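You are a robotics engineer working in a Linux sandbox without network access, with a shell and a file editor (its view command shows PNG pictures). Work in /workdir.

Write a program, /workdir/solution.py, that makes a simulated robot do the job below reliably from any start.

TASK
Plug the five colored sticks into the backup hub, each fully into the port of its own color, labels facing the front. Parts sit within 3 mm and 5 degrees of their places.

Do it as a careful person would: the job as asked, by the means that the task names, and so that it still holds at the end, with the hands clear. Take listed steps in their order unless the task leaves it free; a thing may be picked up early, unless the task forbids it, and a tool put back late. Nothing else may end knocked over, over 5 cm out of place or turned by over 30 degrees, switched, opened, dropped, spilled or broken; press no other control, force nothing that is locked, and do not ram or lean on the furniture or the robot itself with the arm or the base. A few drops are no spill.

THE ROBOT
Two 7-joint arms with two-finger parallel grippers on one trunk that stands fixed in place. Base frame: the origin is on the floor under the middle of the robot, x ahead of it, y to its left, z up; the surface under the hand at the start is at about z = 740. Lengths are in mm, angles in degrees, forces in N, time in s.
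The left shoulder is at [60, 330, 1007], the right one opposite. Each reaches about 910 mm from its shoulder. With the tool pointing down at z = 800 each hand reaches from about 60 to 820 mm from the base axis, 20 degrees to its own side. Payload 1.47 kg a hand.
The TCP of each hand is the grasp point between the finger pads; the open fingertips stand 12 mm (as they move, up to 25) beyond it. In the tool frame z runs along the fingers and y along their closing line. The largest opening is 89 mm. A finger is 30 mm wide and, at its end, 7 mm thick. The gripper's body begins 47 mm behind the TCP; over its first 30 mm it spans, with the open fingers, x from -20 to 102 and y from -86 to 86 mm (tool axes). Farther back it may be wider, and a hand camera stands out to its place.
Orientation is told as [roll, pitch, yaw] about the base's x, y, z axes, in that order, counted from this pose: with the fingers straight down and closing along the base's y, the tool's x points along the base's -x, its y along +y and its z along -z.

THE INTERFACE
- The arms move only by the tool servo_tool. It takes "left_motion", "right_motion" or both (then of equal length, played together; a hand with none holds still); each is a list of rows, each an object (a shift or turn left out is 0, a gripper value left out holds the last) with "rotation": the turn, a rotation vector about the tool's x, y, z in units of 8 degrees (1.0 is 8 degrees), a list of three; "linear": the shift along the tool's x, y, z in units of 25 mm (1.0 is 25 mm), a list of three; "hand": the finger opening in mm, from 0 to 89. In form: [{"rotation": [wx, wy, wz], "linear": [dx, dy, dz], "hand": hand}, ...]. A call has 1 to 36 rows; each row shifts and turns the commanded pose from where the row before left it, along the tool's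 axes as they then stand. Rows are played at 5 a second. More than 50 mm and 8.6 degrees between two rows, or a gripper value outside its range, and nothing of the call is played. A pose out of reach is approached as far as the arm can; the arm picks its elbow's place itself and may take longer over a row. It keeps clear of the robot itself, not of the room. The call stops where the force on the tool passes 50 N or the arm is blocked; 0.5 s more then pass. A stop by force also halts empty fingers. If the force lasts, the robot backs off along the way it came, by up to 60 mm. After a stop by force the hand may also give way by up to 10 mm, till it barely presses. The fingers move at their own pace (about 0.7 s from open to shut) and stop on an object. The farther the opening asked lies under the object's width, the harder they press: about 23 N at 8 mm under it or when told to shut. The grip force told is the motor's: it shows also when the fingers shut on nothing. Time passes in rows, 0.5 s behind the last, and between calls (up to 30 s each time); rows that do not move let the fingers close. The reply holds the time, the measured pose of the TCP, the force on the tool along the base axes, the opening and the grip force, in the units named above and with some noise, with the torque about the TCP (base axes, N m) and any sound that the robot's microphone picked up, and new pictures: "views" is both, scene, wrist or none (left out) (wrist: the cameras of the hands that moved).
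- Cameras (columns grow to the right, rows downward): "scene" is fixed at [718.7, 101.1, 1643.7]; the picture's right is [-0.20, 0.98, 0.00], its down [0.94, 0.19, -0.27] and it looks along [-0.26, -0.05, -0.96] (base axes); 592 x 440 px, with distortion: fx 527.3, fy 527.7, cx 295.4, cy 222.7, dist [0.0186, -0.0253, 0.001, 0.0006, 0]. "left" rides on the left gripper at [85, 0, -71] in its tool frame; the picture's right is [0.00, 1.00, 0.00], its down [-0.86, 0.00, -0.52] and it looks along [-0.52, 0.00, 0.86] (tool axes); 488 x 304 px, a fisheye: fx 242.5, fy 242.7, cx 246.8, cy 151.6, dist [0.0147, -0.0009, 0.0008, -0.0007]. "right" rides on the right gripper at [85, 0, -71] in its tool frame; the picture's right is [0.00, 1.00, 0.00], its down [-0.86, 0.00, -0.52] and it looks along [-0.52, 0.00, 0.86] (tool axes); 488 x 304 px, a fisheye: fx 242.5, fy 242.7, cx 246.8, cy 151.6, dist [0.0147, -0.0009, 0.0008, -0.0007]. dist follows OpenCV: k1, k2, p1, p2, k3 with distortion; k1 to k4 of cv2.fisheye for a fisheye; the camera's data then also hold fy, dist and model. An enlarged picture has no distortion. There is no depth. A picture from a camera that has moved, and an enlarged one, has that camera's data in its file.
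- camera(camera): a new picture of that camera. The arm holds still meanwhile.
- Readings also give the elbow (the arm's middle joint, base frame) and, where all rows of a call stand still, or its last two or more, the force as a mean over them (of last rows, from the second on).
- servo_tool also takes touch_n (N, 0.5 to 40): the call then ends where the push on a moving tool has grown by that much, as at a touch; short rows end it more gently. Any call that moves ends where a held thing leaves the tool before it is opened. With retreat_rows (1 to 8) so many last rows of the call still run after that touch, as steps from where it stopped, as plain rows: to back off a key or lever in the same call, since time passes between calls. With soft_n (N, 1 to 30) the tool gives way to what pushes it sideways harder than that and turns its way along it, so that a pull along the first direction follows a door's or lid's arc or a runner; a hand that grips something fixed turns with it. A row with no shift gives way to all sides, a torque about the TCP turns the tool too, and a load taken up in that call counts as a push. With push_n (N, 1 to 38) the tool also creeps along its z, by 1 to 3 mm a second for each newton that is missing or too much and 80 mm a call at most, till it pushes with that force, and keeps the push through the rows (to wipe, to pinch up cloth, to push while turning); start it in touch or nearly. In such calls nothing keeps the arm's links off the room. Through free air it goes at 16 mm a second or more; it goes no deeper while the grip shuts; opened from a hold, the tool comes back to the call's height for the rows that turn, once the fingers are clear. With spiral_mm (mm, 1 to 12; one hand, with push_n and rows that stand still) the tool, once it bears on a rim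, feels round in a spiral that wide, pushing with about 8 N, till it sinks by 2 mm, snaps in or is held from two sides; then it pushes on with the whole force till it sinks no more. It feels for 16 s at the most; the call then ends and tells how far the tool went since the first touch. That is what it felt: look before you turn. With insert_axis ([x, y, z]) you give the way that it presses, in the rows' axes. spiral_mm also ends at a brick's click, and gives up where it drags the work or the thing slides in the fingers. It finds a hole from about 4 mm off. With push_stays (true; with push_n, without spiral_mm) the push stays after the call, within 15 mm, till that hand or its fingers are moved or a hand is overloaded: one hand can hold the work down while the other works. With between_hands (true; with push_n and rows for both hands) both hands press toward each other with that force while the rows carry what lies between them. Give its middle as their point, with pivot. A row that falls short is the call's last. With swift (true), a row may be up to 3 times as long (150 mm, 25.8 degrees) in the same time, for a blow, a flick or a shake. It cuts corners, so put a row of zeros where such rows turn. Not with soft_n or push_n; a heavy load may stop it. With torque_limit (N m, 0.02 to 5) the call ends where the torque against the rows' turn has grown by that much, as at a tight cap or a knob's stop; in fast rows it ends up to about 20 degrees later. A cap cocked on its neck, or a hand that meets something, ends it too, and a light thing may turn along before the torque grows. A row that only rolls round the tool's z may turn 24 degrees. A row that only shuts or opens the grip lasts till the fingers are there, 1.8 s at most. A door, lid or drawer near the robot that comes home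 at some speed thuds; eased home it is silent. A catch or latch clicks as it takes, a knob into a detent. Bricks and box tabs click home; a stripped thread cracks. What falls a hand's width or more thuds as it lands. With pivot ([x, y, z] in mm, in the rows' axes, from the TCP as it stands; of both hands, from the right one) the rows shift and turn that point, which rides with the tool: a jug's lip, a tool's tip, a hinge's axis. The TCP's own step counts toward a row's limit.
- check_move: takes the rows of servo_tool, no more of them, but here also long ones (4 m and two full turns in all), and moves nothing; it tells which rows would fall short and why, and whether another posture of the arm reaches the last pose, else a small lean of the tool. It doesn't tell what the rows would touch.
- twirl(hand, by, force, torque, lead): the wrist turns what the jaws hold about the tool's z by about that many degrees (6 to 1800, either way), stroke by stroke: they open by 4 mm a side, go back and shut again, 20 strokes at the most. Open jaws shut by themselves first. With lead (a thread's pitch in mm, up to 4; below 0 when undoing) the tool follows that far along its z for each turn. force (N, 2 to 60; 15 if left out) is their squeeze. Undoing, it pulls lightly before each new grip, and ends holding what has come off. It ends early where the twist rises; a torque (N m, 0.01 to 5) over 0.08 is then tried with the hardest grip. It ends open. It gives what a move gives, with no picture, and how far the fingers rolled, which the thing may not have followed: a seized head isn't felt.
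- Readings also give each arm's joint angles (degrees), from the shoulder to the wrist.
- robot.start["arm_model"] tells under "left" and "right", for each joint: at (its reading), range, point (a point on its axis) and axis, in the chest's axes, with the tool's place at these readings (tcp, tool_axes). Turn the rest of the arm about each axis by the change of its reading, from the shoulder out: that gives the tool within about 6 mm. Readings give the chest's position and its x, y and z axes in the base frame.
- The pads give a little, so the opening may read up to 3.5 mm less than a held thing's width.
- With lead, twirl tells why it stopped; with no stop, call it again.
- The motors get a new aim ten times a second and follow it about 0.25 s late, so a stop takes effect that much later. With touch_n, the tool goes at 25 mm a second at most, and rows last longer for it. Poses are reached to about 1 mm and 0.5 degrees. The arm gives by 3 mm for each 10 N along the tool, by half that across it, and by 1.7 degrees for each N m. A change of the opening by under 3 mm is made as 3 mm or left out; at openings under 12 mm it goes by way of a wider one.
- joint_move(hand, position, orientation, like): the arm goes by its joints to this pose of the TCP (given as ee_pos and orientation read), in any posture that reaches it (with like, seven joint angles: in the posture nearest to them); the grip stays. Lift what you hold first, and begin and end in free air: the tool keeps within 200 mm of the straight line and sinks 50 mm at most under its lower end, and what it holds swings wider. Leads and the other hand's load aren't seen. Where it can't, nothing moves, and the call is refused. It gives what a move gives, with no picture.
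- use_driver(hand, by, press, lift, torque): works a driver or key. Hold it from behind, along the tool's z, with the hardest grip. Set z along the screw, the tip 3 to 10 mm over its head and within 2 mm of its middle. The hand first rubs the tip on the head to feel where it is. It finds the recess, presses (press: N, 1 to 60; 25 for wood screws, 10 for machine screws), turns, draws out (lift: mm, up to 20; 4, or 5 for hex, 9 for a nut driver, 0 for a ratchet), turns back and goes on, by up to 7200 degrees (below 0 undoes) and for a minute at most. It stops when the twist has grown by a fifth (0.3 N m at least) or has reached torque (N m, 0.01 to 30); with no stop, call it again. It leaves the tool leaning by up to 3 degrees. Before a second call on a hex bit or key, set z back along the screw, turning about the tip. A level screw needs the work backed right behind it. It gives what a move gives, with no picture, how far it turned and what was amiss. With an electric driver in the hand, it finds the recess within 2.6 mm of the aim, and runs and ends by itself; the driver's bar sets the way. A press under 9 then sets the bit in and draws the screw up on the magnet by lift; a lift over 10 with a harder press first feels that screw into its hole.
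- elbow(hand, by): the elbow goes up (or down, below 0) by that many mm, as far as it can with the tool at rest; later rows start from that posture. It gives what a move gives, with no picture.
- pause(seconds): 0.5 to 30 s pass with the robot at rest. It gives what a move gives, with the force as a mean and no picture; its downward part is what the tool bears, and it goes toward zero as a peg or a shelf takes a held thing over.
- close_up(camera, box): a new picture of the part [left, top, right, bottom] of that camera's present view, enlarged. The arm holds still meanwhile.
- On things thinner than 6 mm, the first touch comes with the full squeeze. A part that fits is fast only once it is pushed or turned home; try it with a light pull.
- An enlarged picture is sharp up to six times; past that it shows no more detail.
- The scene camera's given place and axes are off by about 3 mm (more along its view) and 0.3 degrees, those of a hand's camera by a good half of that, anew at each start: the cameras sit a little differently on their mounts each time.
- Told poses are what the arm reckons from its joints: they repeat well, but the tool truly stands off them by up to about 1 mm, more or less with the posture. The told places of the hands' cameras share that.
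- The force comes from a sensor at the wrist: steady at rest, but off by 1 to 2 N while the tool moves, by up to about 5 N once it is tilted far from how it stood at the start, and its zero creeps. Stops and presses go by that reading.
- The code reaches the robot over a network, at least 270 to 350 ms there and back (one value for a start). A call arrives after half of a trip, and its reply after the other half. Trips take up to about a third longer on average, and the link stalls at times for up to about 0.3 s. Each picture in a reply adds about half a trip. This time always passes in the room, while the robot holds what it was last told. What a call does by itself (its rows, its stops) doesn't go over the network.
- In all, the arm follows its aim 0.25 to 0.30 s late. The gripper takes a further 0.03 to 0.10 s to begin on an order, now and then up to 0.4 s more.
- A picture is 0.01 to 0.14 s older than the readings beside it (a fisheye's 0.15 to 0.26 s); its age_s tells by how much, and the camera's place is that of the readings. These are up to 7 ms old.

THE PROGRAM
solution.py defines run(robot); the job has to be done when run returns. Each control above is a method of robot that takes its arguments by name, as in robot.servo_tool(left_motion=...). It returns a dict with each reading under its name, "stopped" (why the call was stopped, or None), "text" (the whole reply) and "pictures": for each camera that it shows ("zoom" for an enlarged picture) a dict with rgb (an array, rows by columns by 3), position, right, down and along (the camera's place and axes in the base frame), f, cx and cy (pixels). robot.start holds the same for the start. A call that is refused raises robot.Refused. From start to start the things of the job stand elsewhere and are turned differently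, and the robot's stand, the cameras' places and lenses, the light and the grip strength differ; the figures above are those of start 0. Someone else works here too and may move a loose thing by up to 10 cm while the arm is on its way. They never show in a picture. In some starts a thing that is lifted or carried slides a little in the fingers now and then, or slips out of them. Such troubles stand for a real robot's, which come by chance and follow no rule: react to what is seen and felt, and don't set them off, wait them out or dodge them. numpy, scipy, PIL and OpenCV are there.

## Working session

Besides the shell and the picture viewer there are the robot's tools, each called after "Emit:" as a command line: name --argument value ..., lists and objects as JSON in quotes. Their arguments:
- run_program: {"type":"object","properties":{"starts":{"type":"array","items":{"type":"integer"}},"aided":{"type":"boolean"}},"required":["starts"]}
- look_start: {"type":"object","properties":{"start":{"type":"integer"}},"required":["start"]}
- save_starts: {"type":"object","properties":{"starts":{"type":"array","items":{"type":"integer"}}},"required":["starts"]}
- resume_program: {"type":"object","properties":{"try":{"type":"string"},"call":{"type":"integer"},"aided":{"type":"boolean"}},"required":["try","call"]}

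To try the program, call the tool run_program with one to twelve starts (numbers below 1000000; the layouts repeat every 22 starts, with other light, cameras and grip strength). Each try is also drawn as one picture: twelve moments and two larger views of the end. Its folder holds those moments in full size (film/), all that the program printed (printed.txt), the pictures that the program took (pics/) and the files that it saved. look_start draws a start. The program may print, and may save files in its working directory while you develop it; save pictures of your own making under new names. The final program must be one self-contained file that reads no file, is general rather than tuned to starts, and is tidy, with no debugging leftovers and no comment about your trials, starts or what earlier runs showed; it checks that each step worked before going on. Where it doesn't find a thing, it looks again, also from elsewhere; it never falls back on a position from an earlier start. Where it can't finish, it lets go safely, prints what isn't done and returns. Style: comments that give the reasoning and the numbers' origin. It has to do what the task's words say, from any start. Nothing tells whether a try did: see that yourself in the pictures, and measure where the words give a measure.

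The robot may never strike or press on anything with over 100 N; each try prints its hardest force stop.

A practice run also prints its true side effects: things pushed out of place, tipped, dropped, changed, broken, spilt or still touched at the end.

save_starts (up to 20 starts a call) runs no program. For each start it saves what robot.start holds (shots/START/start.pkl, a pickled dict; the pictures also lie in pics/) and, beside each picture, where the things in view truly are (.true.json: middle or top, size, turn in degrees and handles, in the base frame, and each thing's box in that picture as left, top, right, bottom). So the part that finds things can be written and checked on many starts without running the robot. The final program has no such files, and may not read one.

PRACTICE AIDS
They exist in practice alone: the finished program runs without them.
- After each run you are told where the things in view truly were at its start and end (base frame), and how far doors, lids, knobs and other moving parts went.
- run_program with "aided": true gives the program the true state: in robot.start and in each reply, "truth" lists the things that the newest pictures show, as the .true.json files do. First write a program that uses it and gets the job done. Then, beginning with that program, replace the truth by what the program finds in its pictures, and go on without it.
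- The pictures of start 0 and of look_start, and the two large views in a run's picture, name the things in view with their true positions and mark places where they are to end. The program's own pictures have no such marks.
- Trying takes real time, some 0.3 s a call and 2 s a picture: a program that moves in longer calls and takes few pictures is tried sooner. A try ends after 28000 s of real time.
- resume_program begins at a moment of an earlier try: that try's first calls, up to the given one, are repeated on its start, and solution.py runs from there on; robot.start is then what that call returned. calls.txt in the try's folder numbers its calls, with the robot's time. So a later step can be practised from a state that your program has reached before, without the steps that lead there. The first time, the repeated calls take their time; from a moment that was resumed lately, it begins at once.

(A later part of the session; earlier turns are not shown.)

```bash
cd /workdir/dev; cat t34.py; cat mk.sh; cat drop.py; cat ed.py
```

```text
import pickle,glob,numpy as np,sys
from m import *
np.set_printoptions(precision=2,suppress=True,linewidth=200)
B=lambda bs:[Box(Pose(p,R),h) for p,R,h in bs]
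AREA=LABEL.middle+np.array(list(product(np.linspace(-.7,.7,5),[0],np.linspace(-.85,.85,9))))*LABEL.half
def area(s,st):
    out=[]
    for v in s.views:
        P=st.at(AREA); ok=v.sees(P+st.R[:,1],s.blockers)&(unit(v.eye-P)@st.R[:,1]>0.3)
        out.append((tint(v.colors(P),s.color)*ok).mean())
    return np.array(out)
rows=[]
for f in sorted(glob.glob('/tmp/rp/*/refines.pkl')):
    for c in pickle.load(open(f,'rb')):
        s=Sighting([View(p,Pose(*q),B(b)) for p,q,b in c['views']],c['color'],B(c['blockers'])); st=Pose(*c['fit']); t=c['truth']
        if norm(st.at([0,0,-6])-t['centre'])>8: continue
        o=Pose(st.p,st.R*(-1,-1,1))
        lead=s.score(st,.6)-s.score(o,.6); a,b=area(s,st).sum(),area(s,o).sum()
        rows.append((lead,a,b,c['run'],c['t'],c['who'],c['color'],t['centre'],t['tilt'],round(st.R[2,1],1)))
p=lambda r:print('lead %.1f own %.2f other %.2f'%r[:3],*r[3:])
print('by lead'); [p(r) for r in sorted(rows)[:14]]
print('by own-other'); [p(r) for r in sorted(rows,key=lambda r:r[2]-r[1])[:12]]
for k in (0,6,12,20): print(k,np.sort([r[0]+k*(r[2]-r[1]) for r in rows])[:14])
cd /workdir/dev
(cat p1_geo.py p2_stick.py p3_arm.py p4_plan.py p5_job.py; echo; echo "def dbg(*a):"; echo "    if VERBOSE[0]: print(*a)"; echo "VERBOSE=[0]") > m.py
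cat p1_geo.py p2_stick.py p3_arm.py p4_plan.py p5_job.py rec.py wrap.py $1 > ../solution.py

# development only: opens the fingers at random during carries, to exercise the recovery
class Dropper:
    def __init__(s, r):
        s._r = r; s.start = r.start; s.Refused = r.Refused; s.last = r.start; s.left = 3
        s.rng = np.random.default_rng(int(abs(r.start['left_ee_pos'][0] * 10 + r.start['pictures']['scene']['position'][0] * 100)) + SALT)
    def __getattr__(s, name): return getattr(s._r, name)
    def servo_tool(s, **k):
        sd = 'left' if 'left_motion' in k else 'right'; rows = k[sd + '_motion']; op = s.last[sd + '_opening']
        if len(k) == 1 and len(rows) > 6 and op > 8 and s.last[sd + '_finger_force'] > 10 and s.left and s.rng.random() < (0.3 if op < 13 else 0.2):
            s.left -= 1; i = int(s.rng.integers(0, len(rows) - 2))
            rows = [dict(r) for r in rows[:i + 3]]; rows[i]['hand'] = op + 8
            s._r.servo_tool(**{sd + '_motion': rows}); rep = dict(s._r.servo_tool(**{sd + '_motion': [dict(STILL, hand=0.)]}))
            rep['stopped'] = 'forced drop'; dbg('FORCED', i, len(k[sd + '_motion']), rep[sd + '_ee_pos'])
        else: rep = s._r.servo_tool(**k)
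        s.last = rep
        return rep
SALT = 1
_run2 = run
def run(robot): _run2(Dropper(robot))
class F:
    def __init__(s,n): s.n='/workdir/dev/'+n; s.s=open(s.n).read()
    def sub(s,a,b):
        assert s.s.count(a)==1,(s.s.count(a),a); s.s=s.s.replace(a,b); return s
    def cut(s,a,b,new):
        i=s.s.index(a); j=s.s.index(b,i); s.s=s.s[:i]+new+s.s[j:]; return s
    def save(s): open(s.n,'w').write(s.s)
```

```bash
cd /workdir/dev; cat p1_geo.py
```

```text
"""Plug five colored sticks from a rack into the matching ports of the backup hub.

Lengths are in mm, angles in degrees, forces in N. Places are in the robot's base frame.
"""
from collections import namedtuple
from itertools import permutations, product

import cv2
import numpy as np
from scipy.ndimage import gaussian_filter, maximum_filter
from scipy.optimize import least_squares, linear_sum_assignment
from scipy.spatial.transform import Rotation

# ---------------------------------------------------------------------------------------
# The things' own measures
# ---------------------------------------------------------------------------------------
X, Y, Z = np.eye(3)
TABLE_Z = 740.0
# The part of the table that the hands reach: its middle, and half its depth and width.
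WORK_MIDDLE, WORK_HALF = (620.0, 0.0), (280.0, 340.0)

# Hub frame: origin in the middle of its top, x toward the front, y along the row of ports.
# The front is the side from which the tags and the maker's name read; the tags lie there.
HUB_SIZE = np.array([100.0, 240.0, 36.0])
HUB_Z = TABLE_Z + HUB_SIZE[2]
PORTS = np.array([[-6.0, 44.0 * i, 0.0] for i in range(-2, 3)])
TAGS = PORTS + [34.0, 0.0, 0.0]
PORT_SIZE = (6.3, 14.0)     # along the middle of the thin bright frame
TAG_SIZE = (18.0, 32.0)

# Rack frame: origin in the middle of its top, y along the row of seven slots.
RACK_SIZE = np.array([70.0, 300.0, 24.0])
RACK_Z = TABLE_Z + RACK_SIZE[2]
SLOTS = np.array([[0.0, 42.0 * i, 0.0] for i in range(-3, 4)])

# Stick frame: origin in the middle of the body, y out of the label, z away from the plug.
BODY = np.array([10.0, 6.0, 22.5])      # half sizes
ROUNDING = np.array([2.4, 2.4, 3.2])    # radius of the body's edges along x, y and z
PLUG = np.array([6.0, 2.25, 6.0])       # half sizes
TIP = np.array([0.0, 0.0, -BODY[2] - 2 * PLUG[2]])
Paper = namedtuple("Paper", "middle half face")
LABEL = Paper(np.array([0.0, 6.25, 2.7]), np.array([7.35, 0.0, 12.0]), Y)
STRIP = Paper(np.array([0.0, 2.0, 22.75]), np.array([6.1, 1.6, 0.0]), Z)    # on the top
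HOME_DEPTH = 11.5                       # how deep the plug sits in a port or a slot

# Hue of each stick's plastic and tag, and the saturation under which that hue counts for
# nothing: the rack is a pale yellow, the table a pale green and the hub a pale blue.
COLORS = {"red": (-2.0, 0.08), "yellow": (49.0, 0.14), "green": (135.0, 0.13),
          "blue": (218.0, 0.14), "purple": (270.0, 0.06)}


# ---------------------------------------------------------------------------------------
# Geometry
# ---------------------------------------------------------------------------------------
class Pose(namedtuple("Pose", "p R")):
    """A place p and axes R (as columns)."""

    def at(self, points):
        """Points of this frame, told in the outer one."""
        return np.asarray(points, float) @ self.R.T + self.p

    def local(self, points):
        """Points of the outer frame, told in this one."""
        return (np.asarray(points, float) - self.p) @ self.R

    def inverse(self):
        return Pose(-self.p @ self.R, self.R.T)

    def shifted(self, by):
        return Pose(self.p + by, self.R)

    def __mul__(self, other):
        return Pose(self.at(other.p), self.R @ other.R)


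Box = namedtuple("Box", "pose half")
TABLE = Box(Pose(np.array([600.0, 0.0, TABLE_Z - 50.0]), np.eye(3)), np.array([900.0, 900.0, 50.0]))
ROOMY = 60.0    # gaps wider than this are all alike


def turn(vector):
    """The rotation matrix of a rotation vector."""
    return Rotation.from_rotvec(vector, degrees=True).as_matrix()


def turn_between(a, b):
    """The rotation vector, in the axes a, that leads to the axes b."""
    return Rotation.from_matrix(a.T @ b).as_rotvec(degrees=True)


def norm(v):
    return np.linalg.norm(v, axis=-1)


def unit(v):
    return v / np.maximum(norm(v), 1e-9)[..., None]


def wrap(angle):
    return (angle + 180.0) % 360.0 - 180.0


def angle_between(a, b):
    return np.degrees(np.arccos(np.clip(np.sum(unit(a) * unit(b), axis=-1), -1.0, 1.0)))


def heading(v):
    return np.degrees(np.arctan2(v[1], v[0]))


def level_pose(x, y, z, yaw):
    return Pose(np.array([x, y, z], float), turn(Z * yaw))


def box_in(pose, middle, half):
    return Box(Pose(pose.at(middle), pose.R), np.asarray(half, float))


def block_under(top, size):
    """The box of the hub or the rack, given the frame on its top."""
    return box_in(top, [0.0, 0.0, -size[2] / 2], size / 2)


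def stick_boxes(stick):
    return [Box(stick, BODY), box_in(stick, TIP + Z * PLUG[2], PLUG)]


def box_distance(box, points):
    """Distance of points from a box, below 0 inside."""
    d = np.abs(box.pose.local(points)) - box.half
    return norm(np.maximum(d, 0.0)) + np.minimum(d.max(axis=-1), 0.0)


def stacked(boxes):
    """Middles, axes and half sizes of boxes, as arrays."""
    return (np.array([box.pose.p for box in boxes]), np.array([box.pose.R for box in boxes]),
            np.array([box.half for box in boxes]))


def hidden(eye, points, boxes):
    """Which of the points (n, 3) lie in or behind one of the boxes, seen from the eye."""
    if not boxes:
        return np.zeros(len(points), bool)
    middles, axes, halves = stacked(boxes)
    start, halves = (eye - middles)[:, None] @ axes, halves[:, None]
    rays = (points - eye) @ axes
    rays[np.abs(rays) < 1e-9] = 1e-9
    a, b = (-halves - start) / rays, (halves - start) / rays
    enters, leaves = np.minimum(a, b).max(axis=-1), np.maximum(a, b).min(axis=-1)
    return np.any((0.0 < enters) & (enters < np.minimum(leaves, 1.0)), axis=0)


def clearance(boxes, others):
    """The narrowest gap between two sets of boxes, by separating axes; 0 or less if they meet."""
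    (p, a, a_half), (q, b, b_half) = stacked(boxes), stacked(others)
    # Pairs whose enclosing balls are far apart need no closer look.
    i, j = np.nonzero(norm(p[:, None] - q) - norm(a_half)[:, None] - norm(b_half) < ROOMY)
    if not len(i):
        return ROOMY
    a_rows, b_rows = a[i].transpose(0, 2, 1), b[j].transpose(0, 2, 1)
    crossed = unit(np.cross(a_rows[:, :, None], b_rows[:, None]).reshape(-1, 9, 3))
    axes = np.concatenate([a_rows, b_rows, crossed], axis=1)
    gaps = (np.abs(axes @ (q[j] - p[i])[..., None]) - np.abs(axes @ a[i]) @ a_half[i][..., None]
            - np.abs(axes @ b[j]) @ b_half[j][..., None])
    return min(ROOMY, gaps.max(axis=1).min())


def between(a, b, share):
    """The pose that lies that share of the way from a to b."""
    return Pose(a.p + (b.p - a.p) * share, a.R @ turn(turn_between(a.R, b.R) * share))


def apart(a, b):
    """The distance and the angle between two poses."""
    return norm(a.p - b.p), norm(turn_between(a.R, b.R))


# ---------------------------------------------------------------------------------------
# Pictures
# ---------------------------------------------------------------------------------------
def told_camera(picture):
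    axes = np.column_stack([picture[k] for k in ("right", "down", "along")])
    return Pose(np.asarray(picture["position"], float), axes)


class View:
    """A picture, the pose of its camera, and the parts of the hand that carries that camera."""

    def __init__(self, picture, pose, blockers=()):
        self.picture, self.pose, self.eye, self.blockers = picture, pose, pose.p, list(blockers)
        self.rgb = np.asarray(picture["rgb"], np.float32)

    def project(self, points):
        pic = self.picture
        x, y, z = np.moveaxis(self.pose.local(points), -1, 0)
        k = pic.get("dist")
        if pic.get("model") == "fisheye":
            r = np.maximum(np.hypot(x, y), 1e-9)
            t = np.minimum(np.arctan2(r, z), 1.6)
            s = t * np.polyval([k[3], k[2], k[1], k[0], 1.0], t * t) / r
            u, v = x * s, y * s
        else:
            u, v = x / np.maximum(z, 1e-3), y / np.maximum(z, 1e-3)
            if k is not None:
                r2 = np.minimum(u * u + v * v, 1.5)
                s = np.polyval([k[4], k[1], k[0], 1.0], r2)
                u, v = (u * s + 2 * k[2] * u * v + k[3] * (r2 + 2 * u * u),
                        v * s + 2 * k[3] * u * v + k[2] * (r2 + 2 * v * v))
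        return np.stack([pic["cx"] + pic["f"] * u,
                         pic["cy"] + pic.get("fy", pic["f"]) * v], axis=-1)

    def shows(self, points, margin=1.0):
        uv = self.project(points)
        size = np.array(self.rgb.shape[1::-1]) - 1
        return np.all((uv >= margin) & (uv <= size - margin), axis=-1)

    def sees(self, points, blockers):
        return self.shows(points, 3) & ~hidden(self.eye, points, blockers + self.blockers)

    def colors(self, points):
        """The colors seen at points (an array of shape (3), (n, 3) or (n, m, 3))."""
        if not np.size(points):
            return np.zeros(np.shape(points))
        uv = np.clip(self.project(points), -9, 9999).astype(np.float32)
        grid = uv if uv.ndim == 3 else uv.reshape(1, -1, 2)
        rgb = cv2.remap(self.rgb, grid, None, cv2.INTER_LINEAR, borderMode=cv2.BORDER_REPLICATE)
        return rgb.reshape(np.shape(points))


def plane_grid(frame, half, step):
    """Points on a frame's x-y plane; rows run along x, columns along y."""
    xs, ys = (step * np.arange(-round(h / step), round(h / step) + 1) for h in half)
    x, y = np.meshgrid(xs, ys, indexing="ij")
    return frame.at(np.stack([x, y, np.zeros_like(x)], axis=-1))


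def edge_field(rgb, blur):
    """Each pixel's edge as (cos 2a, sin 2a) of its normal, weighted 0 to 1 by contrast.

    The doubled angle makes light-on-dark and dark-on-light alike: glare turns a black
    port white. The square root evens out sun and shade.
    """
    image = cv2.GaussianBlur(np.sqrt(rgb + 8.0), (0, 0), blur)
    gx, gy = np.gradient(image, axis=(0, 1))
    field = np.stack([(gx * gx - gy * gy).sum(axis=-1), 2 * (gx * gy).sum(axis=-1)], axis=-1)
    power = np.maximum(norm(field), 1e-9)
    contrast = np.sqrt(power) * blur
    return (field / power[..., None] * (contrast / (contrast + 0.15))[..., None]).astype(np.float32)


def peak(score):
    """Row and column of a score map's top, refined by parabolas."""
    index = np.array(np.unravel_index(np.argmax(score), score.shape))
    result = index.astype(float)
    for axis, step in enumerate(np.eye(2, dtype=int)):
        if 0 < index[axis] < score.shape[axis] - 1:
            a, b, c = (score[tuple(index + k * step)] for k in (-1, 0, 1))
            result[axis] += 0.5 * (a - c) / min(a - 2 * b + c, -1e-9)
    return result


def outline(middle, size, step):
    """Points along a rectangle's sides, and whether each one's normal runs along x."""
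    points, along_x = [], []
    for axis, sign in product((0, 1), (-1, 1)):
        count = max(2, round(size[1 - axis] / step))
        side = np.zeros((count, 3))
        side[:, axis] = sign * size[axis] / 2
        side[:, 1 - axis] = ((np.arange(count) + 0.5) / count - 0.5) * size[1 - axis]
        points.append(side + middle)
        along_x += [axis == 0] * count
    return np.vstack(points), np.array(along_x)


# ---------------------------------------------------------------------------------------
# Finding the hub and the rack
# ---------------------------------------------------------------------------------------
HUB_PRINT = ([((0, 0, 0), HUB_SIZE)] + [(t, TAG_SIZE) for t in TAGS]
             + [(p, PORT_SIZE) for p in PORTS])
RACK_PRINT = [((0, 0, 0), RACK_SIZE)]


def match_print(view, rectangles, near, reach, yaws, step):
    """Look for a level pattern of rectangles within `reach` of the frame `near`.

    Returns the best frame and the share of the pattern that meets an edge there.
    """
    parts = [outline(middle, size, step / 2) for middle, size in rectangles]
    points = np.vstack([p for p, _ in parts])
    normals = np.where(np.concatenate([a for _, a in parts]), 0.0, 90.0)
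    radius = int(norm(points).max() / step) + 2
    grid = plane_grid(near, np.asarray(reach) + radius * step, step)
    field = edge_field(view.colors(grid), 1.0) * view.shows(grid, 3)[..., None]
    best = (None, -1.0)
    for yaw in yaws:
        template = np.zeros((2 * radius + 1, 2 * radius + 1, 2), np.float32)
        cells = np.rint(points @ turn(Z * yaw).T / step).astype(int) + radius
        doubled = np.radians(2 * (normals + yaw))
        np.add.at(template, (cells[:, 0], cells[:, 1]),
                  np.column_stack([np.cos(doubled), np.sin(doubled)]) / len(points))
        score = cv2.matchTemplate(field, template, cv2.TM_CCORR)
        if score.max() > best[1]:
            x, y = (peak(score) - (np.array(score.shape) - 1) / 2) * step
            best = (near * level_pose(x, y, 0.0, yaw), float(score.max()))
    return best


def find_print(view, rectangles, near, reach, swing):
    """A coarse search up to `swing` degrees either way, then a fine one."""
    yaws = np.arange(-swing, swing + 0.1, 2.5)
    frame, _ = match_print(view, rectangles, near, reach, yaws, 2.0)
    return match_print(view, rectangles, frame, (5, 5), np.arange(-2, 2.1, 0.4), 1.0)


def locate_rectangle(view, frame, size, reach):
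    """The middle of a printed rectangle near the frame's origin; None unless all sides show."""
    step = 0.25
    span = np.array(size) / 2 + reach + 1
    grid = plane_grid(frame, span, step)
    pixel = norm(frame.p - view.eye) / view.picture["f"]
    blur = max(0.45, 0.6 * pixel) / step
    field = edge_field(view.colors(grid), blur)[..., 0] * view.shows(grid, 2)
    a, b = (int(round(s / 2 / step)) for s in size)
    across = cv2.blur(field, (2 * b + 1, 1))
    along = cv2.blur(-field, (1, 2 * a + 1))
    n = int(reach / step)
    r, c = np.array(field.shape) // 2
    sides = np.array([m[r + dr - n:r + dr + n + 1, c + dc - n:c + dc + n + 1] for m, dr, dc in
                      ((across, -a, 0), (across, a, 0), (along, 0, -b), (along, 0, b))])
    # The blur merges the two flanks of a port's frame into one peak on its middle line.
    sides = np.array([cv2.GaussianBlur(s, (0, 0), 0.6 / step) for s in sides])
    top = peak(sides.sum(axis=0))
    row, column = np.rint(top).astype(int)
    if sides[:, row, column].min() < 0.18 or np.abs(top - n).max() > n - 1:
        return None
    return frame.at([*((top - n) * step), 0.0])


def sees_mark(view, hub, middle, size, blockers):
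    rim = outline(middle, np.add(size, 3.0), 4.0)[0]
    return view.sees(hub.at(rim + Z), blockers).all()


def hub_marks(view, hub, reach, blockers):
    """Ports and tags seen whole, as (place on the hub, direction in the camera's axes)."""
    marks = []
    for middle, size in HUB_PRINT[1:]:
        if sees_mark(view, hub, middle, size, blockers):
            found = locate_rectangle(view, Pose(hub.at(middle), hub.R), size, reach)
            if found is not None:
                marks.append((middle, unit(view.pose.local(found))))
    return marks


def mark_errors(camera, hub, marks):
    """How far, on the hub's top, each mark is seen from where it should be."""
    places, directions = (np.array(column) for column in zip(*marks))
    rays = directions @ camera.R.T
    seen = camera.p + rays * ((HUB_Z - camera.p[2]) / rays[:, 2])[:, None]
    return (seen - hub.at(places))[:, :2]


def moved_level(frame, change):
    return frame * level_pose(change[0], change[1], 0.0, change[2])


def fit_hub(view, hub, marks):
    """The hub's pose that explains the marks; the weak pull keeps a short row from swinging."""
    def errors(change):
        found = mark_errors(view.pose, moved_level(hub, change), marks).ravel()
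        return np.append(found, 0.1 * change[2])
    return moved_level(hub, least_squares(errors, np.zeros(3), loss="soft_l1", f_scale=0.3).x)


def fit_mount(sightings, hub):
    """A hand camera's mounting error and the hub's pose, from (view, marks) pairs.

    The print's known size gives the camera's height; seen from three sides, it gives the rest.
    Returns also the typical error that remains.
    """
    spread = np.array([2.5, 2.5, 4.0, 0.2, 0.2, 0.2])   # about what the mounts are said to be off

    def mount(x):
        return Pose(x[:3], turn(x[3:6]))

    def errors(x):
        found = [mark_errors(view.pose * mount(x), moved_level(hub, x[6:]), marks).ravel() / 0.25
                 for view, marks in sightings]
        return np.concatenate(found + [x[:6] / spread])
    fit = least_squares(errors, np.zeros(9), loss="soft_l1", f_scale=1.5)
    return mount(fit.x), moved_level(hub, fit.x[6:]), 0.25 * np.median(np.abs(fit.fun[:-6]))
```

```bash
cd /workdir/dev; cat p3_arm.py p4_plan.py
```

```text
# ---------------------------------------------------------------------------------------
# One arm with its gripper and camera
# ---------------------------------------------------------------------------------------
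DOWN = np.diag([-1.0, 1.0, -1.0])       # the tool's axes at orientation [0, 0, 0]
STILL = {"linear": [0.0, 0.0, 0.0], "rotation": [0.0, 0.0, 0.0]}
ROW_MM, ROW_DEGREES, ROWS_PER_CALL = 25.0, 8.0, 36
WIDE = 89.0

# From the arm's model: the wrist's axis lies 247 mm behind the TCP and 76 mm aside. Upper arm
# and forearm together span about 100 mm folded and 649 stretched; the rest is kept as a margin.
WRIST_BEHIND, WRIST_ASIDE, LEAST_SPAN, MOST_SPAN = 247.0, 76.0, 150.0, 634.0
# With the camera ahead, these joint angles leave every joint near the middle of its range.
# The last joint goes to 175, and the arm's own bearing takes up to about 60 of that.
EASY_JOINTS, TWIST = [0.0, -26.0, 0.0, 136.0, 0.0, 70.0, 0.0], 105.0


class Mishap(Exception):
    """A step's check failed."""


def require(condition, otherwise):
    if not condition:
        raise Mishap(otherwise)


def tool_axes(yaw, lean=0.0):
    """Fingers down, the camera toward the heading `yaw`, the fingers leaning that way too."""
    return turn(Z * (yaw + 180.0)) @ turn(Y * lean) @ DOWN


def backed(tcp, by):
    return tcp.shifted(-tcp.R[:, 2] * by)


def fingertips(opening):
    """How far the tips stand beyond the TCP: the links swing them from 12 to 25 as they shut."""
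    return 25.0 - 13.0 * (opening / WIDE) ** 2.5


def gripper_boxes(tcp, opening):
    """The gripper as boxes: housing, wrist and camera; pads, their backing bars and links."""
    tip, inner = fingertips(opening), opening / 2
    boxes = [box_in(tcp, [0, 0, -72], [26, 54, 27]), box_in(tcp, [-5, 0, -165], [52, 56, 85]),
             box_in(tcp, [88, 0, -82], [20, 20, 24])]
    for side in (-1, 1):
        boxes += [box_in(tcp, [0, side * (inner + 3.5), tip - 20], [15, 3.5, 20]),
                  box_in(tcp, [0, side * (inner + 10.5), tip - 24], [8.5, 3.5, 17]),
                  box_in(tcp, [0, side * (inner + 13), tip - 47], [15, 12, 8]),
                  box_in(tcp, [0, side * (inner + 27), tip - 66], [15, 25, 13])]
    return boxes


class Arm:
    def __init__(self, robot, side):
        self.robot, self.side = robot, side
        self.sign = 1.0 if side == "left" else -1.0
        self.shoulder = np.array([60.0, 330.0 * self.sign, 1007.0])
        # Off to its own side and high: out of the scene camera's and the other arm's way.
        self.parking = Pose(np.array([400.0, self.shoulder[1], 1000.0]), tool_axes(0.0))
        self.held = None        # the pose of the stick in the tool's frame
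        self.snapped = False    # whether a plug was heard to snap in since the last grip
        self.read(robot.start)
        self.aim = self.tcp     # the commanded pose, from which the next row starts
        self.lens = robot.start["pictures"][side]
        # The place told with a picture is off in a way that doesn't turn with the hand, which no
        # mounting explains. So the camera is reckoned from the tool, and its mounting is measured.
        self.camera = self.tcp.inverse() * told_camera(self.lens)

    def read(self, reply):
        told = {key[len(self.side) + 1:]: value for key, value in reply.items()
                if key.startswith(self.side + "_")}
        axes = Rotation.from_euler("xyz", told["orientation"], degrees=True).as_matrix() @ DOWN
        self.tcp = Pose(np.array(told["ee_pos"], float), axes)
        self.opening, self.upward_force = told["opening"], told["ft_force"][2]
        # The arm picks its elbow's place itself, and work near the trunk drives it outward. From
        # there the shoulder's first joint would run into its end on the way across the table.
        self.wound_up = max(abs(told["joint angles"][k]) for k in (0, 2)) > 55.0
        self.cut_short = bool(reply["stopped"]) or "out of reach" in reply["text"]
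        self.snapped |= "snap" in reply["text"]
        self.force = np.array(told["ft_force"], float); self.joints = told["joint angles"]  #D
        if self.cut_short and 'as much as was asked' not in reply['text']: dbg('    STOP', self.side, self.tcp.p, self.opening, [l[:150] for l in reply['text'].split('\n') if 'stopped' in l or 'reach' in l])  #D

    def span(self, tcp):
        """How far shoulder and wrist would be apart with the tool there."""
        z = tcp.R[:, 2]
        reach = tcp.p - WRIST_BEHIND * z - self.shoulder
        return np.hypot(reach @ z, norm(reach - (reach @ z) * z) - WRIST_ASIDE)

    def reaches(self, *poses):
        """Whether the arm gets to all the poses, with its wrist well ahead of the trunk."""
        return all(LEAST_SPAN <= self.span(tcp) <= MOST_SPAN
                   and backed(tcp, WRIST_BEHIND).p[0] >= self.shoulder[0] + 40.0
                   and angle_between(tcp.R[:, 2], -Z) <= 62.0
                   and abs(turn_between(tool_axes(0.0), tcp.R)[2]) <= TWIST for tcp in poses)

    def boxes(self, tcp=None):
        """The hand and what it holds, as they stand or with the tool at `tcp`."""
        tcp = tcp or self.tcp
        load = [] if self.held is None else stick_boxes(tcp * self.held)
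        return gripper_boxes(tcp, self.opening) + load

    # ---- moving

    def play(self, rows, **options):
        """Play rows; True if they ran through."""
        for first in range(0, len(rows), ROWS_PER_CALL):
            motion = {self.side + "_motion": rows[first:first + ROWS_PER_CALL]}
            self.read(self.robot.servo_tool(**motion, **options))
            if self.cut_short:
                self.aim = self.tcp
                return False
        return True

    def move(self, *goals, step=40.0, **options):
        """Go in straight lines through the goals, `step` mm a row; True if nothing stopped it."""
        rows = []
        for start, goal in zip((self.aim, *goals), goals):
            rotation = turn_between(start.R, goal.R)
            count = int(np.ceil(max(norm(goal.p - start.p) / step, norm(rotation) / ROW_DEGREES)))
            for k in range(count):
                shift = (goal.p - start.p) @ between(start, goal, k / count).R
                rows.append({"linear": (shift / count / ROW_MM).tolist(),
                             "rotation": (rotation / count / ROW_DEGREES).tolist()})
        # Two still rows let the arm settle, for the reading and for a picture that may follow.
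        if not self.play(rows + [STILL] * 2, **options):
            return False
        # Poses are missed by up to 2 mm. More than that is left over from a push or a stop.
        self.aim = goals[-1] if norm(self.tcp.p - goals[-1].p) < 3.0 else self.tcp
        if self.aim is self.tcp: dbg('    short', self.side, apart(self.tcp, goals[-1]))  #D
        return True

    def travel(self, goal, obstacles):
        """Go straight if the way is clear, else up, across and down, as low as can be."""
        def room(tcp):
            return clearance(self.boxes(tcp), obstacles)

        def clear(path):
            for a, b in zip(path, path[1:]):
                count = int(max(np.divide(apart(a, b), (10.0, 5.0)))) + 1
                if any(room(between(a, b, (k + 1) / count)) < margin for k in range(count)):
                    return False
            return True

        start = self.aim
        margin = min(12.0, room(start), room(goal)) - 1.0
        top = max(start.p[2], goal.p[2])
        for height in (None, top, top + 20.0, top + 45.0, top + 80.0, top + 120.0):
            path = [tcp.shifted(Z * ((height or tcp.p[2]) - tcp.p[2])) for tcp in (start, goal)]
            if apart(start, goal)[1] > 125.0:
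                # The short way round could run into the last joint's limit.
                path.insert(1, Pose((path[0].p + path[1].p) / 2, tool_axes(0.0, 12.0)))
            if clear([start, *path, goal]):
                break
        else: dbg('    NO CLEAR PATH', start.p, goal.p, margin)  #D
        # A stick is carried at 125 mm/s, an empty hand goes at 200.
        free = self.move(*path, goal, step=40.0 if self.held is None else 25.0)
        if free and self.aim is not goal:
            free = self.move(goal, step=10.0)
        self.check_load()
        require(free and max(apart(self.tcp, goal)) < 5.0,
                f"the {self.side} hand did not get to its place")

    def home_in(self, goal):
        """Take out the millimetre by which a pose is missed. Returns the shift that does it."""
        error = goal.p - self.tcp.p
        if norm(error) > 0.4:
            self.move(self.aim.shifted(error))
        return self.aim.p - goal.p

    def press(self, force, **options):
        """Push straight down for a second, in which the force builds up; then take the push off."""
        up = Z @ self.tcp.R
        self.play([STILL] * 5, push_n=force, insert_axis=(-up).tolist(), **options)
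        dbg('    pressed', force, self.tcp.p, self.force, self.snapped)  #D
        # The push leaves the commanded pose about 0.7 mm deeper for each newton. A little less
        # than that is taken back, so that the hand never pulls.
        for _ in range(2):
            if self.upward_force > 3.0:
                self.play([dict(STILL, linear=(up * 0.55 * self.upward_force / ROW_MM).tolist())])
        self.aim = self.tcp

    def set_opening(self, opening):
        if abs(opening - self.opening) > 1.0:
            self.play([dict(STILL, hand=float(opening))])

    def holds(self):
        # No way across a stick's body is under 12 mm, and the pads give by 3.5 at most.
        return self.held is not None and self.opening > 8.0

    def check_load(self):
        require(self.held is None or self.holds(), "it slipped out of the fingers")

    def swing_to_parking(self):
        """Go by the joints, which also unwinds them; from free air only."""
        angles = Rotation.from_matrix(self.parking.R @ DOWN).as_euler("xyz", degrees=True)
        try:
            self.read(self.robot.joint_move(hand=self.side, position=self.parking.p.tolist(),
                                            orientation=angles.tolist(), like=EASY_JOINTS))
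            self.aim = self.tcp
        except self.robot.Refused:
            self.move(self.parking)
        self.check_load()

    def parked(self):
        return max(apart(self.tcp, self.parking)) < 10.0

    # ---- looking

    def view_of(self, picture):
        return View(picture, self.tcp * self.camera, gripper_boxes(self.tcp, self.opening))

    def view(self):
        return self.view_of(self.robot.camera(camera=self.side)["pictures"][self.side])

    def expected_view(self, tcp):
        """The camera as it would stand with the tool there, for planning."""
        return View(self.lens, tcp * self.camera, self.boxes(tcp))

    def close_up(self, point, radius):
        """An enlarged picture of what lies within `radius` of the point."""
        view = self.expected_view(self.tcp)
        size = np.array(view.rgb.shape[1::-1])
        # Past six times a picture gains nothing.
        half = np.clip(view.picture["f"] * radius / norm(point - view.eye), size[0] / 12, 120)
        middle = np.clip(view.project(point), half, size - half)
        box = [int(round(v)) for v in (*(middle - half), *(middle + half))]
        return self.view_of(self.robot.close_up(camera=self.side, box=box)["pictures"]["zoom"])

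    def lookouts(self, target):
        """Tool poses from which the camera sees a place from up to four sides.

        At 30 degrees from above, the plastic keeps its color; from straight above it glares.
        With the camera 235 mm over the table the fingers pass over all that stands there.
        """
        poses = []
        for slants in np.array([(0, -30), (30, 0), (0, 30), (-28, 0)]):
            for share, extra in product((1.0, 0.7, 0.4), (12.0, 20.0, 27.0)):
                eye = np.append(target[:2], TABLE_Z + 235.0)
                eye[:2] -= (eye[2] - target[2]) * np.tan(np.radians(slants * share))
                axes = tool_axes(0.0, slants[0] * share + extra)
                tcp = Pose(eye - axes @ self.camera.p, axes)
                if self.reaches(tcp):
                    poses.append(tcp)
                    break
        if len(poses) < 3:
            # Far out, look from nearer by, with the hand leaning more.
            for side in (-70.0, 70.0):
                axes = tool_axes(0.0, 50.0)
                eye = np.array([target[0] - 170.0, target[1] + side, TABLE_Z + 245.0])
                poses.append(Pose(eye - axes @ self.camera.p, axes))
        return [tcp for tcp in poses if self.reaches(tcp)]


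# ---------------------------------------------------------------------------------------
# Choosing a grip
# ---------------------------------------------------------------------------------------
# The tool's pose in the stick's frame, the stick's width between the pads, the opening on the
# way in, and a cost: how much less sure this grip is than the best.
Grip = namedtuple("Grip", "tcp width opening cost")
APPROACH = 45.0     # from this far back the open fingers go in straight; they are 40 long
MARGIN = 2.0        # pictures place a stick to about 0.7 mm, and the arm is off by about 1


def top_grips():
    """Grips by the broad faces from the top end: the ones with which a stick is plugged in.

    At a height of 16 the pads hold the upper 31 mm and leave the lower end in the camera's
    sight. The higher ones leave room for the other hand. Leaning lengthens the arm's reach.
    """
    return [Grip(Pose(Z * height, tool_axes(yaw, lean)), 2 * BODY[1], 2 * BODY[1] + 10.0,
                 abs(lean - 6.0) * (1.0 if lean >= 0 else 1.5) + 3.0 * (height - 16.0))
            for yaw, lean, height in product((0, 180), range(-18, 43, 6), (16.0, 22.0, 26.0, 30.0))]


def side_grips():
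    """All other grips by the faces or the edges that get enough of the body between the pads."""
    grips = []
    for axis, angle, sign in product((0, 1), range(0, 360, 15), (-1, 1)):
        closing, width = np.eye(3)[axis] * sign, 2 * BODY[axis]
        along = turn(closing * angle) @ Z
        axes = np.column_stack([np.cross(closing, along), closing, along])
        face = np.array(list(product(np.linspace(-0.95, 0.95, 14), repeat=2)))
        face = (np.insert(face, axis, 0.0, axis=1) * BODY) @ axes
        area = 4 * np.prod(np.delete(BODY, axis))
        for deep, aside in product((10, 7, 3, 0, -4, -9, -14), (0, -7, 7, -14, 14, -19, 19)):
            touched = area * np.mean((face[:, 2] < deep) & (np.abs(face[:, 0] - aside) < 15.0))
            if touched >= 110.0:    # square millimetres: a fifth of a narrow face
                tcp = Pose(axes @ [aside, 0.0, deep - fingertips(width)], axes)
                cost = 25.0 * max(0.0, 1.0 - touched / 260.0) + 0.2 * abs(aside)
                grips += [Grip(tcp, width, width + 10.0, cost),
                          Grip(tcp, width, width + 6.0, cost + 25.0)]
    return grips


def end_grips():
    """Grips by the two ends, for a stick that lies between the hub and the rack.

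    The pads may stand askew to it and hold it by two corners: that holds while the line between
    these corners is within the pads' friction, for which 22 degrees is a safe figure.
    """
    grips = []
    for wide, side, skew, lean, sign in product((0, 1), (-1, 1), range(-36, 37, 6),
                                                range(-45, 46, 15), (-1, 1)):
        across, down = np.eye(3)[wide], np.eye(3)[1 - wide] * side
        closing = turn(down * skew) @ Z
        along = turn(closing * lean) @ down
        # The body's corners are rounded: they stand about a millimetre farther in.
        corner = across * np.sign(closing @ across)
        top, tip = Z * BODY[2] + corner * (BODY[wide] - 1.0), TIP - corner * PLUG[wide]
        if angle_between(top - tip, closing) > 22.0 or (lean and abs(skew) > 12):
            continue
        width = (top - tip) @ closing
        axes = np.column_stack([np.cross(closing * sign, along), closing * sign, along])
        # The pads are 30 wide; each corner stays 3 inside them.
        play = 12.0 - abs((top - tip) @ axes[:, 0]) / 2
        for deep, aside, spare in product((6, 3), (0.0, -play, play), (10.0, 6.0)):
            tcp = Pose((top + tip) / 2 + axes @ [aside, 0.0, deep - fingertips(width)], axes)
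            cost = 40.0 + 0.4 * abs(skew) + 0.5 * abs(aside) + 4.0 * (10.0 - spare) - deep
            grips.append(Grip(tcp, width, width + spare, cost))
    return grips


TOP_GRIPS, SIDE_GRIPS, END_GRIPS = top_grips(), side_grips(), end_grips()


def can_take(arm, stick, grip, obstacles, margin=MARGIN):
    """Whether the arm reaches the grip, and the hand has room to go in open and to shut."""
    tcp = stick * grip.tcp
    if not arm.reaches(tcp, tcp.shifted(Z * 40.0), backed(tcp, APPROACH)):
        return False
    stages = [(tcp, grip.width)] + [(backed(tcp, by), grip.opening) for by in (0, 12, 28, APPROACH)]
    return all(clearance(gripper_boxes(*stage), obstacles) >= margin for stage in stages)


def by_cost(arms, stick, grips):
    """Pairs of arm and grip that come from above, the surest first."""
    def cost(pair):
        arm, grip = pair
        tcp = stick * grip.tcp
        return (grip.cost + 0.4 * angle_between(tcp.R[:, 2], -Z)
                + 0.4 * max(0.0, arm.span(tcp) - 590.0) + 3.0 * arm.parked())
    from_above = [grip for grip in grips if stick.R[2] @ grip.tcp.R[:, 2] < -0.55]
    return sorted(product(arms, from_above), key=cost)


def meeting_pose(giver, grip, place):
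    """The stick's pose for passing it on: both hands lean alike, each from its own side."""
    wrist = -grip.tcp.R[:, 2]
    up, across = unit(wrist + Z), unit(wrist - Z) * giver.sign
    return Pose(place, np.array([np.cross(across, up), across, up]))


def plan_direct(arms, stick, home, obstacles):
    """An arm and a grip that do for both taking the stick and plugging it in, or None."""
    for arm, grip in by_cost(arms, stick, TOP_GRIPS):
        if can_take(arm, home, grip, obstacles) and can_take(arm, stick, grip, obstacles):
            return arm, grip
    return None


def plan_taking_over(taker, stick, home, giver_boxes, obstacles):
    """The grip for taking the stick from the other hand and plugging it in, or None."""
    for grip in sorted(TOP_GRIPS, key=lambda grip: grip.cost):
        if can_take(taker, stick, grip, giver_boxes) and can_take(taker, home, grip, obstacles):
            return grip
    return None


def plan_passing(arms, stick, home, place, obstacles):
    """For a fallen stick: an arm and a grip by the lower end that leave the top to the other."""
    # Pads that reach past the body's middle leave the other hand too little to hold.
    low = [grip for grip in SIDE_GRIPS
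           if -0.3 < grip.tcp.R[2, 2] < 0.6 and grip.tcp.at(Z * 20.0)[2] < -10.0]
    for giver, grip in by_cost(arms, stick, low):
        meeting = meeting_pose(giver, grip, place)
        if can_take(giver, meeting, grip, obstacles) and can_take(giver, stick, grip, obstacles):
            taker = next(arm for arm in arms if arm is not giver)
            # Two arms differ by more than one arm errs: keep 1.5 mm more.
            boxes = [Box(box.pose, box.half + 1.5)
                     for box in gripper_boxes(meeting * grip.tcp, grip.width)]
            if plan_taking_over(taker, meeting, home, boxes, obstacles):
                return giver, grip
    return None


def plan_lifting(arms, stick, obstacles):
    """Any arm and grip that get the stick out of where it is, if need be with less room."""
    pairs = by_cost(arms, stick, SIDE_GRIPS + END_GRIPS)
    return next(((arm, grip) for margin in (MARGIN, MARGIN / 2) for arm, grip in pairs
                 if can_take(arm, stick, grip, obstacles, margin)), None)
```

```bash
cd /workdir/dev; sed -n 1,330p p5_job.py
```

```text
# ---------------------------------------------------------------------------------------
# What stands where
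# ---------------------------------------------------------------------------------------
# Size, print, and the share of that print which meets an edge in a true match. The scene camera
# resolves half of the hub's print and most of the rack's outline.
BLOCKS = {"hub": (HUB_SIZE, HUB_PRINT, 0.33), "rack": (RACK_SIZE, RACK_PRINT, 0.6)}
IN_MOUTH = 3.2      # a port's chamfer is 1.5 deep; deeper than twice that, the plug is in


def standing_in(block, place, yaw):
    """The pose of a stick that sits fully in a slot or port."""
    return block * Pose(place - TIP - Z * HOME_DEPTH, turn(Z * yaw))


def find_block(view, name):
    """The frame on the top of the hub or the rack, from a picture of the whole table; or None."""
    size, pattern, enough = BLOCKS[name]
    table = level_pose(*WORK_MIDDLE, TABLE_Z + size[2], 0.0)
    for swing in (12.0, 180.0):
        top, score = find_print(view, pattern, table, WORK_HALF, swing)
        dbg('  block', name, top.p, round(heading(top.R[:, 0]), 1), round(score, 2))  #D
        if score > enough:
            return top
    return None


def tag_points(hub, tag):
    return plane_grid(Pose(hub.at(tag + Z), hub.R), np.array(TAG_SIZE) / 2 - 2, 2.0).reshape(-1, 3)


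def tints_seen(views, color, points, blockers):
    """The tint at each of the points, once for each view that sees it."""
    return np.concatenate([tint(view.colors(points), color)[view.sees(points, blockers)]
                           for view in views])


def assign_colors(views, places):
    """Give each color the place (points, blockers) that shows it best: color, number, tint."""
    table = np.array([[np.append(tints_seen(views, color, *place), 0.0).mean() for place in places]
                      for color in COLORS])
    rows, numbers = linear_sum_assignment(table, maximize=True)
    dbg('  assign', numbers, table[rows, numbers], np.sort(table.ravel())[-6].round(2))  #D
    return list(zip(COLORS, numbers, table[rows, numbers]))


class Table:
    """All that is known of the things on the table."""

    def __init__(self):
        self.tops = {}          # "hub", "rack": the frame on its top
        self.ports = {}         # color: the number of its port
        self.other_slots = list(range(len(SLOTS)))      # these may hold sticks that aren't ours
        self.sticks = {}        # color: where that stick is, or was last
        self.lost = set(COLORS)     # colors whose sticks are in a hand, or have to be looked for
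        self.snapped = set()        # colors whose plugs were heard to snap in

    @property
    def hub(self):
        return self.tops["hub"]

    @property
    def rack(self):
        return self.tops["rack"]

    def set_top(self, name, top):
        """Note a new pose of the hub or the rack; what stands in it or lies on it goes along."""
        old = self.tops.get(name, top)
        for color, stick in self.sticks.items():
            if np.all(np.abs(old.local(stick.p)[:2]) < BLOCKS[name][0][:2] / 2):
                self.sticks[color] = top * old.inverse() * stick
        self.tops[name] = top

    def set_stick(self, color, stick):
        self.sticks[color] = stick
        self.lost.discard(color)

    def blocks(self):
        return [block_under(top, BLOCKS[name][0]) for name, top in self.tops.items()]

    def standing(self, but=None):
        """The boxes of all the sticks but one."""
        sticks = [stick for color, stick in self.sticks.items()
                  if color != but and color not in self.lost]
        if "rack" in self.tops:
            sticks += [standing_in(self.rack, SLOTS[slot], 0.0) for slot in self.other_slots]
        return [box for stick in sticks for box in stick_boxes(stick)]

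    def obstacles(self, but=None):
        return [TABLE] + self.blocks() + self.standing(but)

    def taken(self, place, but):
        """Whether one of the other sticks is, or last was, at that place."""
        return any(box_distance(Box(stick, BODY), place) < 3.0
                   for color, stick in self.sticks.items() if color != but)

    def free_place(self, color):
        """A place on the bare table, near enough for both hands to reach it with ease."""
        places = [level_pose(x, y, TABLE_Z, 0.0) for x, y in product((390, 330, 450), (0, -90, 90))]
        things = self.blocks() + self.standing(color)
        return max(places, key=lambda place: clearance([Box(place, np.full(3, 35.0))], things)).p

    def meeting_place(self, color):
        # Just high enough for a leaning hand's housing and camera to clear the table.
        return self.free_place(color) + Z * 85.0

    def home(self, color):
        """The stick's pose at the end: in its port, the label toward the hub's front."""
        return standing_in(self.hub, PORTS[self.ports[color]], -90.0)

    def in_port(self, color):
        """Whether the stick's plug is in its port, the right way round, if not yet home."""
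        if color in self.lost:
            return False
        home, stick = self.home(color), self.sticks[color]
        x, y, z = home.local(stick.p)
        # A stick that stands this low is in a port, and the next one is 44 mm away.
        return np.hypot(x, y) < 10.0 and z < HOME_DEPTH - IN_MOUTH and apart(home, stick)[1] < 12.0

    def seated(self, color):
        if not self.in_port(color):
            return False
        home, stick = self.home(color), self.sticks[color]
        # Short of the snap a stick stands 2 to 4.5 mm out. The pictures tell its height to about
        # 1 mm and its turn to about 1 degree, which comes off the task's 5.
        slack = 2.3 if color in self.snapped else 1.0
        return stick.p[2] - home.p[2] < slack and apart(home, stick)[1] < 4.0

    def read_tags(self, views):
        found = assign_colors(views, [(tag_points(self.hub, tag), []) for tag in TAGS])
        # With four colors plain, the fifth port is the one left over.
        require(sum(share > 0.15 for _, _, share in found) >= 4, "the tags could not be read")
        self.ports = {color: port for color, port, _ in found}

    def read_rack(self, views):
        """Tell which stick stands in which slot, and which way its label faces."""
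        rack, score = max((find_print(view, RACK_PRINT, self.rack, (12, 12), 2.5) for view in views),
                          key=lambda result: result[1])
        dbg('  rack', rack.p, round(heading(rack.R[:, 0]), 1), round(score, 2), 'from', self.rack.p)  #D
        require(score > 0.5, "the rack is not where it was")
        self.set_top("rack", rack)
        bodies = [Box(standing_in(rack, slot, 0.0), BODY) for slot in SLOTS]
        upper_half = np.array(list(product((-7, 0, 7), (-4, 4), (8, 15, 21))), float)
        places = [(body.pose.at(upper_half), bodies[:slot] + bodies[slot + 1:])
                  for slot, body in enumerate(bodies)]
        for color, slot, _ in assign_colors(views, places):
            sighting = Sighting(views, color, self.blocks() + places[slot][1])
            ways = [sighting.fit(standing_in(rack, SLOTS[slot], yaw), (4, 3), free=SHIFT_ONLY)
                    for yaw in (0.0, 180.0)]
            self.set_stick(color, max(ways, key=lambda way: sighting.score(way, 1.2)))
            self.other_slots.remove(slot)


# ---------------------------------------------------------------------------------------
# The job
# ---------------------------------------------------------------------------------------
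ROUNDS, STEPS_PER_ROUND = 3, 8      # a fallen stick takes up to three steps, if none goes amiss
# A port takes the plug's first half at about 8 N and snaps at about 15. The hub lies loose and
# the pads slip at about 30 N, so the push grows only till the snap is heard.
TOUCH_N, FEEL_N, PUSHES_N = 5.0, 10.0, (20.0, 25.0, 30.0)
CARRY = 30.0        # the plug's height over the hub on its way there: as far as a stick can slide
THICK = 2 * BODY[1]


class Job:
    def __init__(self, robot):
        self.robot = robot
        self.arms = [Arm(robot, "left"), Arm(robot, "right")]
        self.table = Table()
        self.dbg_start = self.arms[0].tcp  #D
        self.first_scene = None     # the scene camera's view before anything was moved
        self.scene_errors = {}      # "hub", "rack": what corrects the scene camera's pose of it

    def other(self, arm):
        return self.arms[1 - self.arms.index(arm)]

    def around(self, arm, but=None):
        """All that an arm has to keep clear of."""
        other = self.other(arm)
        return self.table.obstacles(but) + gripper_boxes(other.tcp, other.opening)

    def park(self, arm):
        if arm.parked():
            return
        try:
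            arm.travel(arm.parking, self.around(arm))
        except Mishap:
            arm.check_load()
            # Stuck at a joint's end, the arm still gets away by its joints, but that takes room.
            require(clearance(arm.boxes(), self.around(arm)) >= ROOMY, "the arm is stuck")
            arm.swing_to_parking()

    def use(self, arm):
        """Get the other arm out of the way, and both into a good posture."""
        self.park(self.other(arm))
        for each in self.arms:
            if each.wound_up:
                self.park(each)
                each.swing_to_parking()
        return arm

    def nearest_arm(self, place):
        return self.use(min(self.arms, key=lambda arm: norm(arm.shoulder - place)))

    # ---- looking

    def look_round(self, arm, place, radius=None):
        """Pictures of a place from several sides; enlarged, if a radius is given."""
        views, lookouts = [], arm.lookouts(place)
        require(len(lookouts) >= 2, "the place is out of reach")
        for tcp in lookouts:
            arm.travel(tcp, self.around(arm))
            views.append(arm.close_up(place, radius) if radius else arm.view())
        return views

    def scene(self):
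        """The scene camera's view, with the arms out of its way."""
        for arm in self.arms:
            self.park(arm)
        picture = self.robot.camera(camera="scene")["pictures"]["scene"]
        return View(picture, told_camera(picture))

    def locate_blocks(self, scene):
        """Find the hub and the rack in the scene camera's view, or else with a hand's camera.

        Returns the scene camera's own findings.
        """
        in_scene = {}
        for name in BLOCKS:
            top = find_block(scene, name)
            if top is not None:
                in_scene[name] = top
                top = self.scene_errors.get(name, level_pose(0, 0, 0, 0)) * top
            for arm, x in product(self.arms, (420.0, 540.0)):
                if top is None and arm.held is None:
                    lookout = Pose(np.array([x, 110.0 * arm.sign, 960.0]), tool_axes(0.0, 30.0))
                    arm.travel(lookout, self.around(arm))
                    top = find_block(arm.view(), name)
                    self.park(arm)
            require(top is not None, f"the {name} was not found")
            # Within the scene camera's error it has not moved, and the closer look still holds.
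            distance, angle = apart(top, self.table.tops.get(name, top))
            if name not in self.table.tops or distance > 6.0 or angle > 2.0:
                self.table.set_top(name, top)
            dbg('   located', name, round(distance, 1), round(angle, 1))  #D
        return in_scene

    def calibrate(self, arm):
        """Measure the hand camera's mounting, and the hub, on the hub's print. Returns the views."""
        sightings = []
        for yaw, lean in ((-90, 0), (0, 0), (90, 0), (-45, 15), (45, 15)):
            # The fingertips stay 15 mm over any stick in the rack.
            tcp = Pose(self.table.hub.at([8.0, 0.0, 75.0]), tool_axes(yaw, lean))
            if len(sightings) < 3 and arm.reaches(tcp):
                arm.travel(tcp, self.around(arm))
                view = arm.view()
                hub, _ = find_print(view, HUB_PRINT, self.table.hub, (20, 20), 5.0)
                marks = hub_marks(view, hub, 3.5, [])
                dbg('  cal', arm.side, yaw, hub.p, len(marks))  #D
                if len(marks) >= 3:
                    sightings.append((view, marks))
        require(len(sightings) >= 2, f"the {arm.side} camera did not find the hub's print")
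        mount, hub, error = fit_mount(sightings, self.table.hub)
        dbg('  mount', arm.side, mount.p, turn_between(np.eye(3), mount.R), hub.p, round(heading(hub.R[:, 0]), 2), round(error, 2))  #D
        require(error < 0.5, f"the {arm.side} camera's views of the hub disagree")
        arm.camera *= mount
        self.table.set_top("hub", hub)
        return [View(view.picture, view.pose * mount, view.blockers) for view, _ in sightings]

    def survey(self):
        """Learn the table: hub, rack, the cameras' mountings, the tags and the slots."""
        table = self.table = Table()
        for arm in self.arms:
            arm.swing_to_parking()
            arm.set_opening(THICK + 10.0)
        self.first_scene = self.scene()
        in_scene, hub_views, rack_views = self.locate_blocks(self.first_scene), [], []
        for arm in self.arms:
            hub_views += self.calibrate(self.use(arm))
            near_half = min((table.rack.at([0.0, y, 25.0]) for y in (-65.0, 65.0)),
                            key=lambda place: norm(place - arm.shoulder))
            rack_views += self.look_round(arm, near_half)
        table.read_rack(rack_views)
        table.read_tags(hub_views)
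        self.scene_errors = {name: table.tops[name] * top.inverse() for name, top in in_scene.items()}

    def search(self, color):
        """Find a stick that is not where it was.

        First where its color has newly appeared, then near its last place, then all over.
        """
        table, scene = self.table, self.scene()
        self.locate_blocks(scene)
        looks = [(self.identify, place) for place in newly_tinted(self.first_scene, scene, color)]
        looks.append((self.scan, table.sticks[color].p))
        middle = (table.hub.p + table.rack.p) / 2
        looks += [(self.scan, middle + [x, y, 0.0])
                  for x, y in product((0, 150, -190), (0, -190, 190))]
        dbg('  scene', color, [p.round() for l, p in looks if l == self.identify], 'truth', self.robot.true(color))  #D
        for look, place in looks:
            if color in table.lost:
                self.attempt(f"Looking for the {color} stick", look, color, place)
        require(color not in table.lost, "it was not found")

    def scan(self, color, spot):
        """Look over a stretch of the table, and then closely at whatever has the stick's color."""
        spot = np.append(spot[:2], RACK_Z)
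        views = self.look_round(self.nearest_arm(spot), spot)
        places = Sighting(views, color, self.table.obstacles()).tinted_places(spot, 200.0, 3)
        dbg('  search', color, spot, len(views), [p.round() for p in places])  #D
        for place in places:
            if color in self.table.lost:
                self.identify(color, place)

    def identify(self, color, place):
        """Look closely at a place, and note the stick's pose if it is there."""
        table = self.table
        views = self.look_round(self.nearest_arm(place), place, 60.0)
        sighting = Sighting(views, color, table.obstacles())
        places = sighting.tinted_places(place, 45.0, 2)
        if places:
            stick = sighting.recognize(places, [TABLE] + table.blocks())
            dbg('  identify', color, place.round(), len(views), stick.at([0, 0, -6]), stick.R[2], 'truth', self.robot.true(color))  #D
            # Where it mirrors the rack's wood, purple passes for red and green for yellow.
            if sighting.certain(stick) and not table.taken(stick.p, color):
                table.set_stick(color, stick)

    def inspect(self, arm, color, tcp):
        """Measure the stick from two poses just short of a grip, to either side of it.
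```

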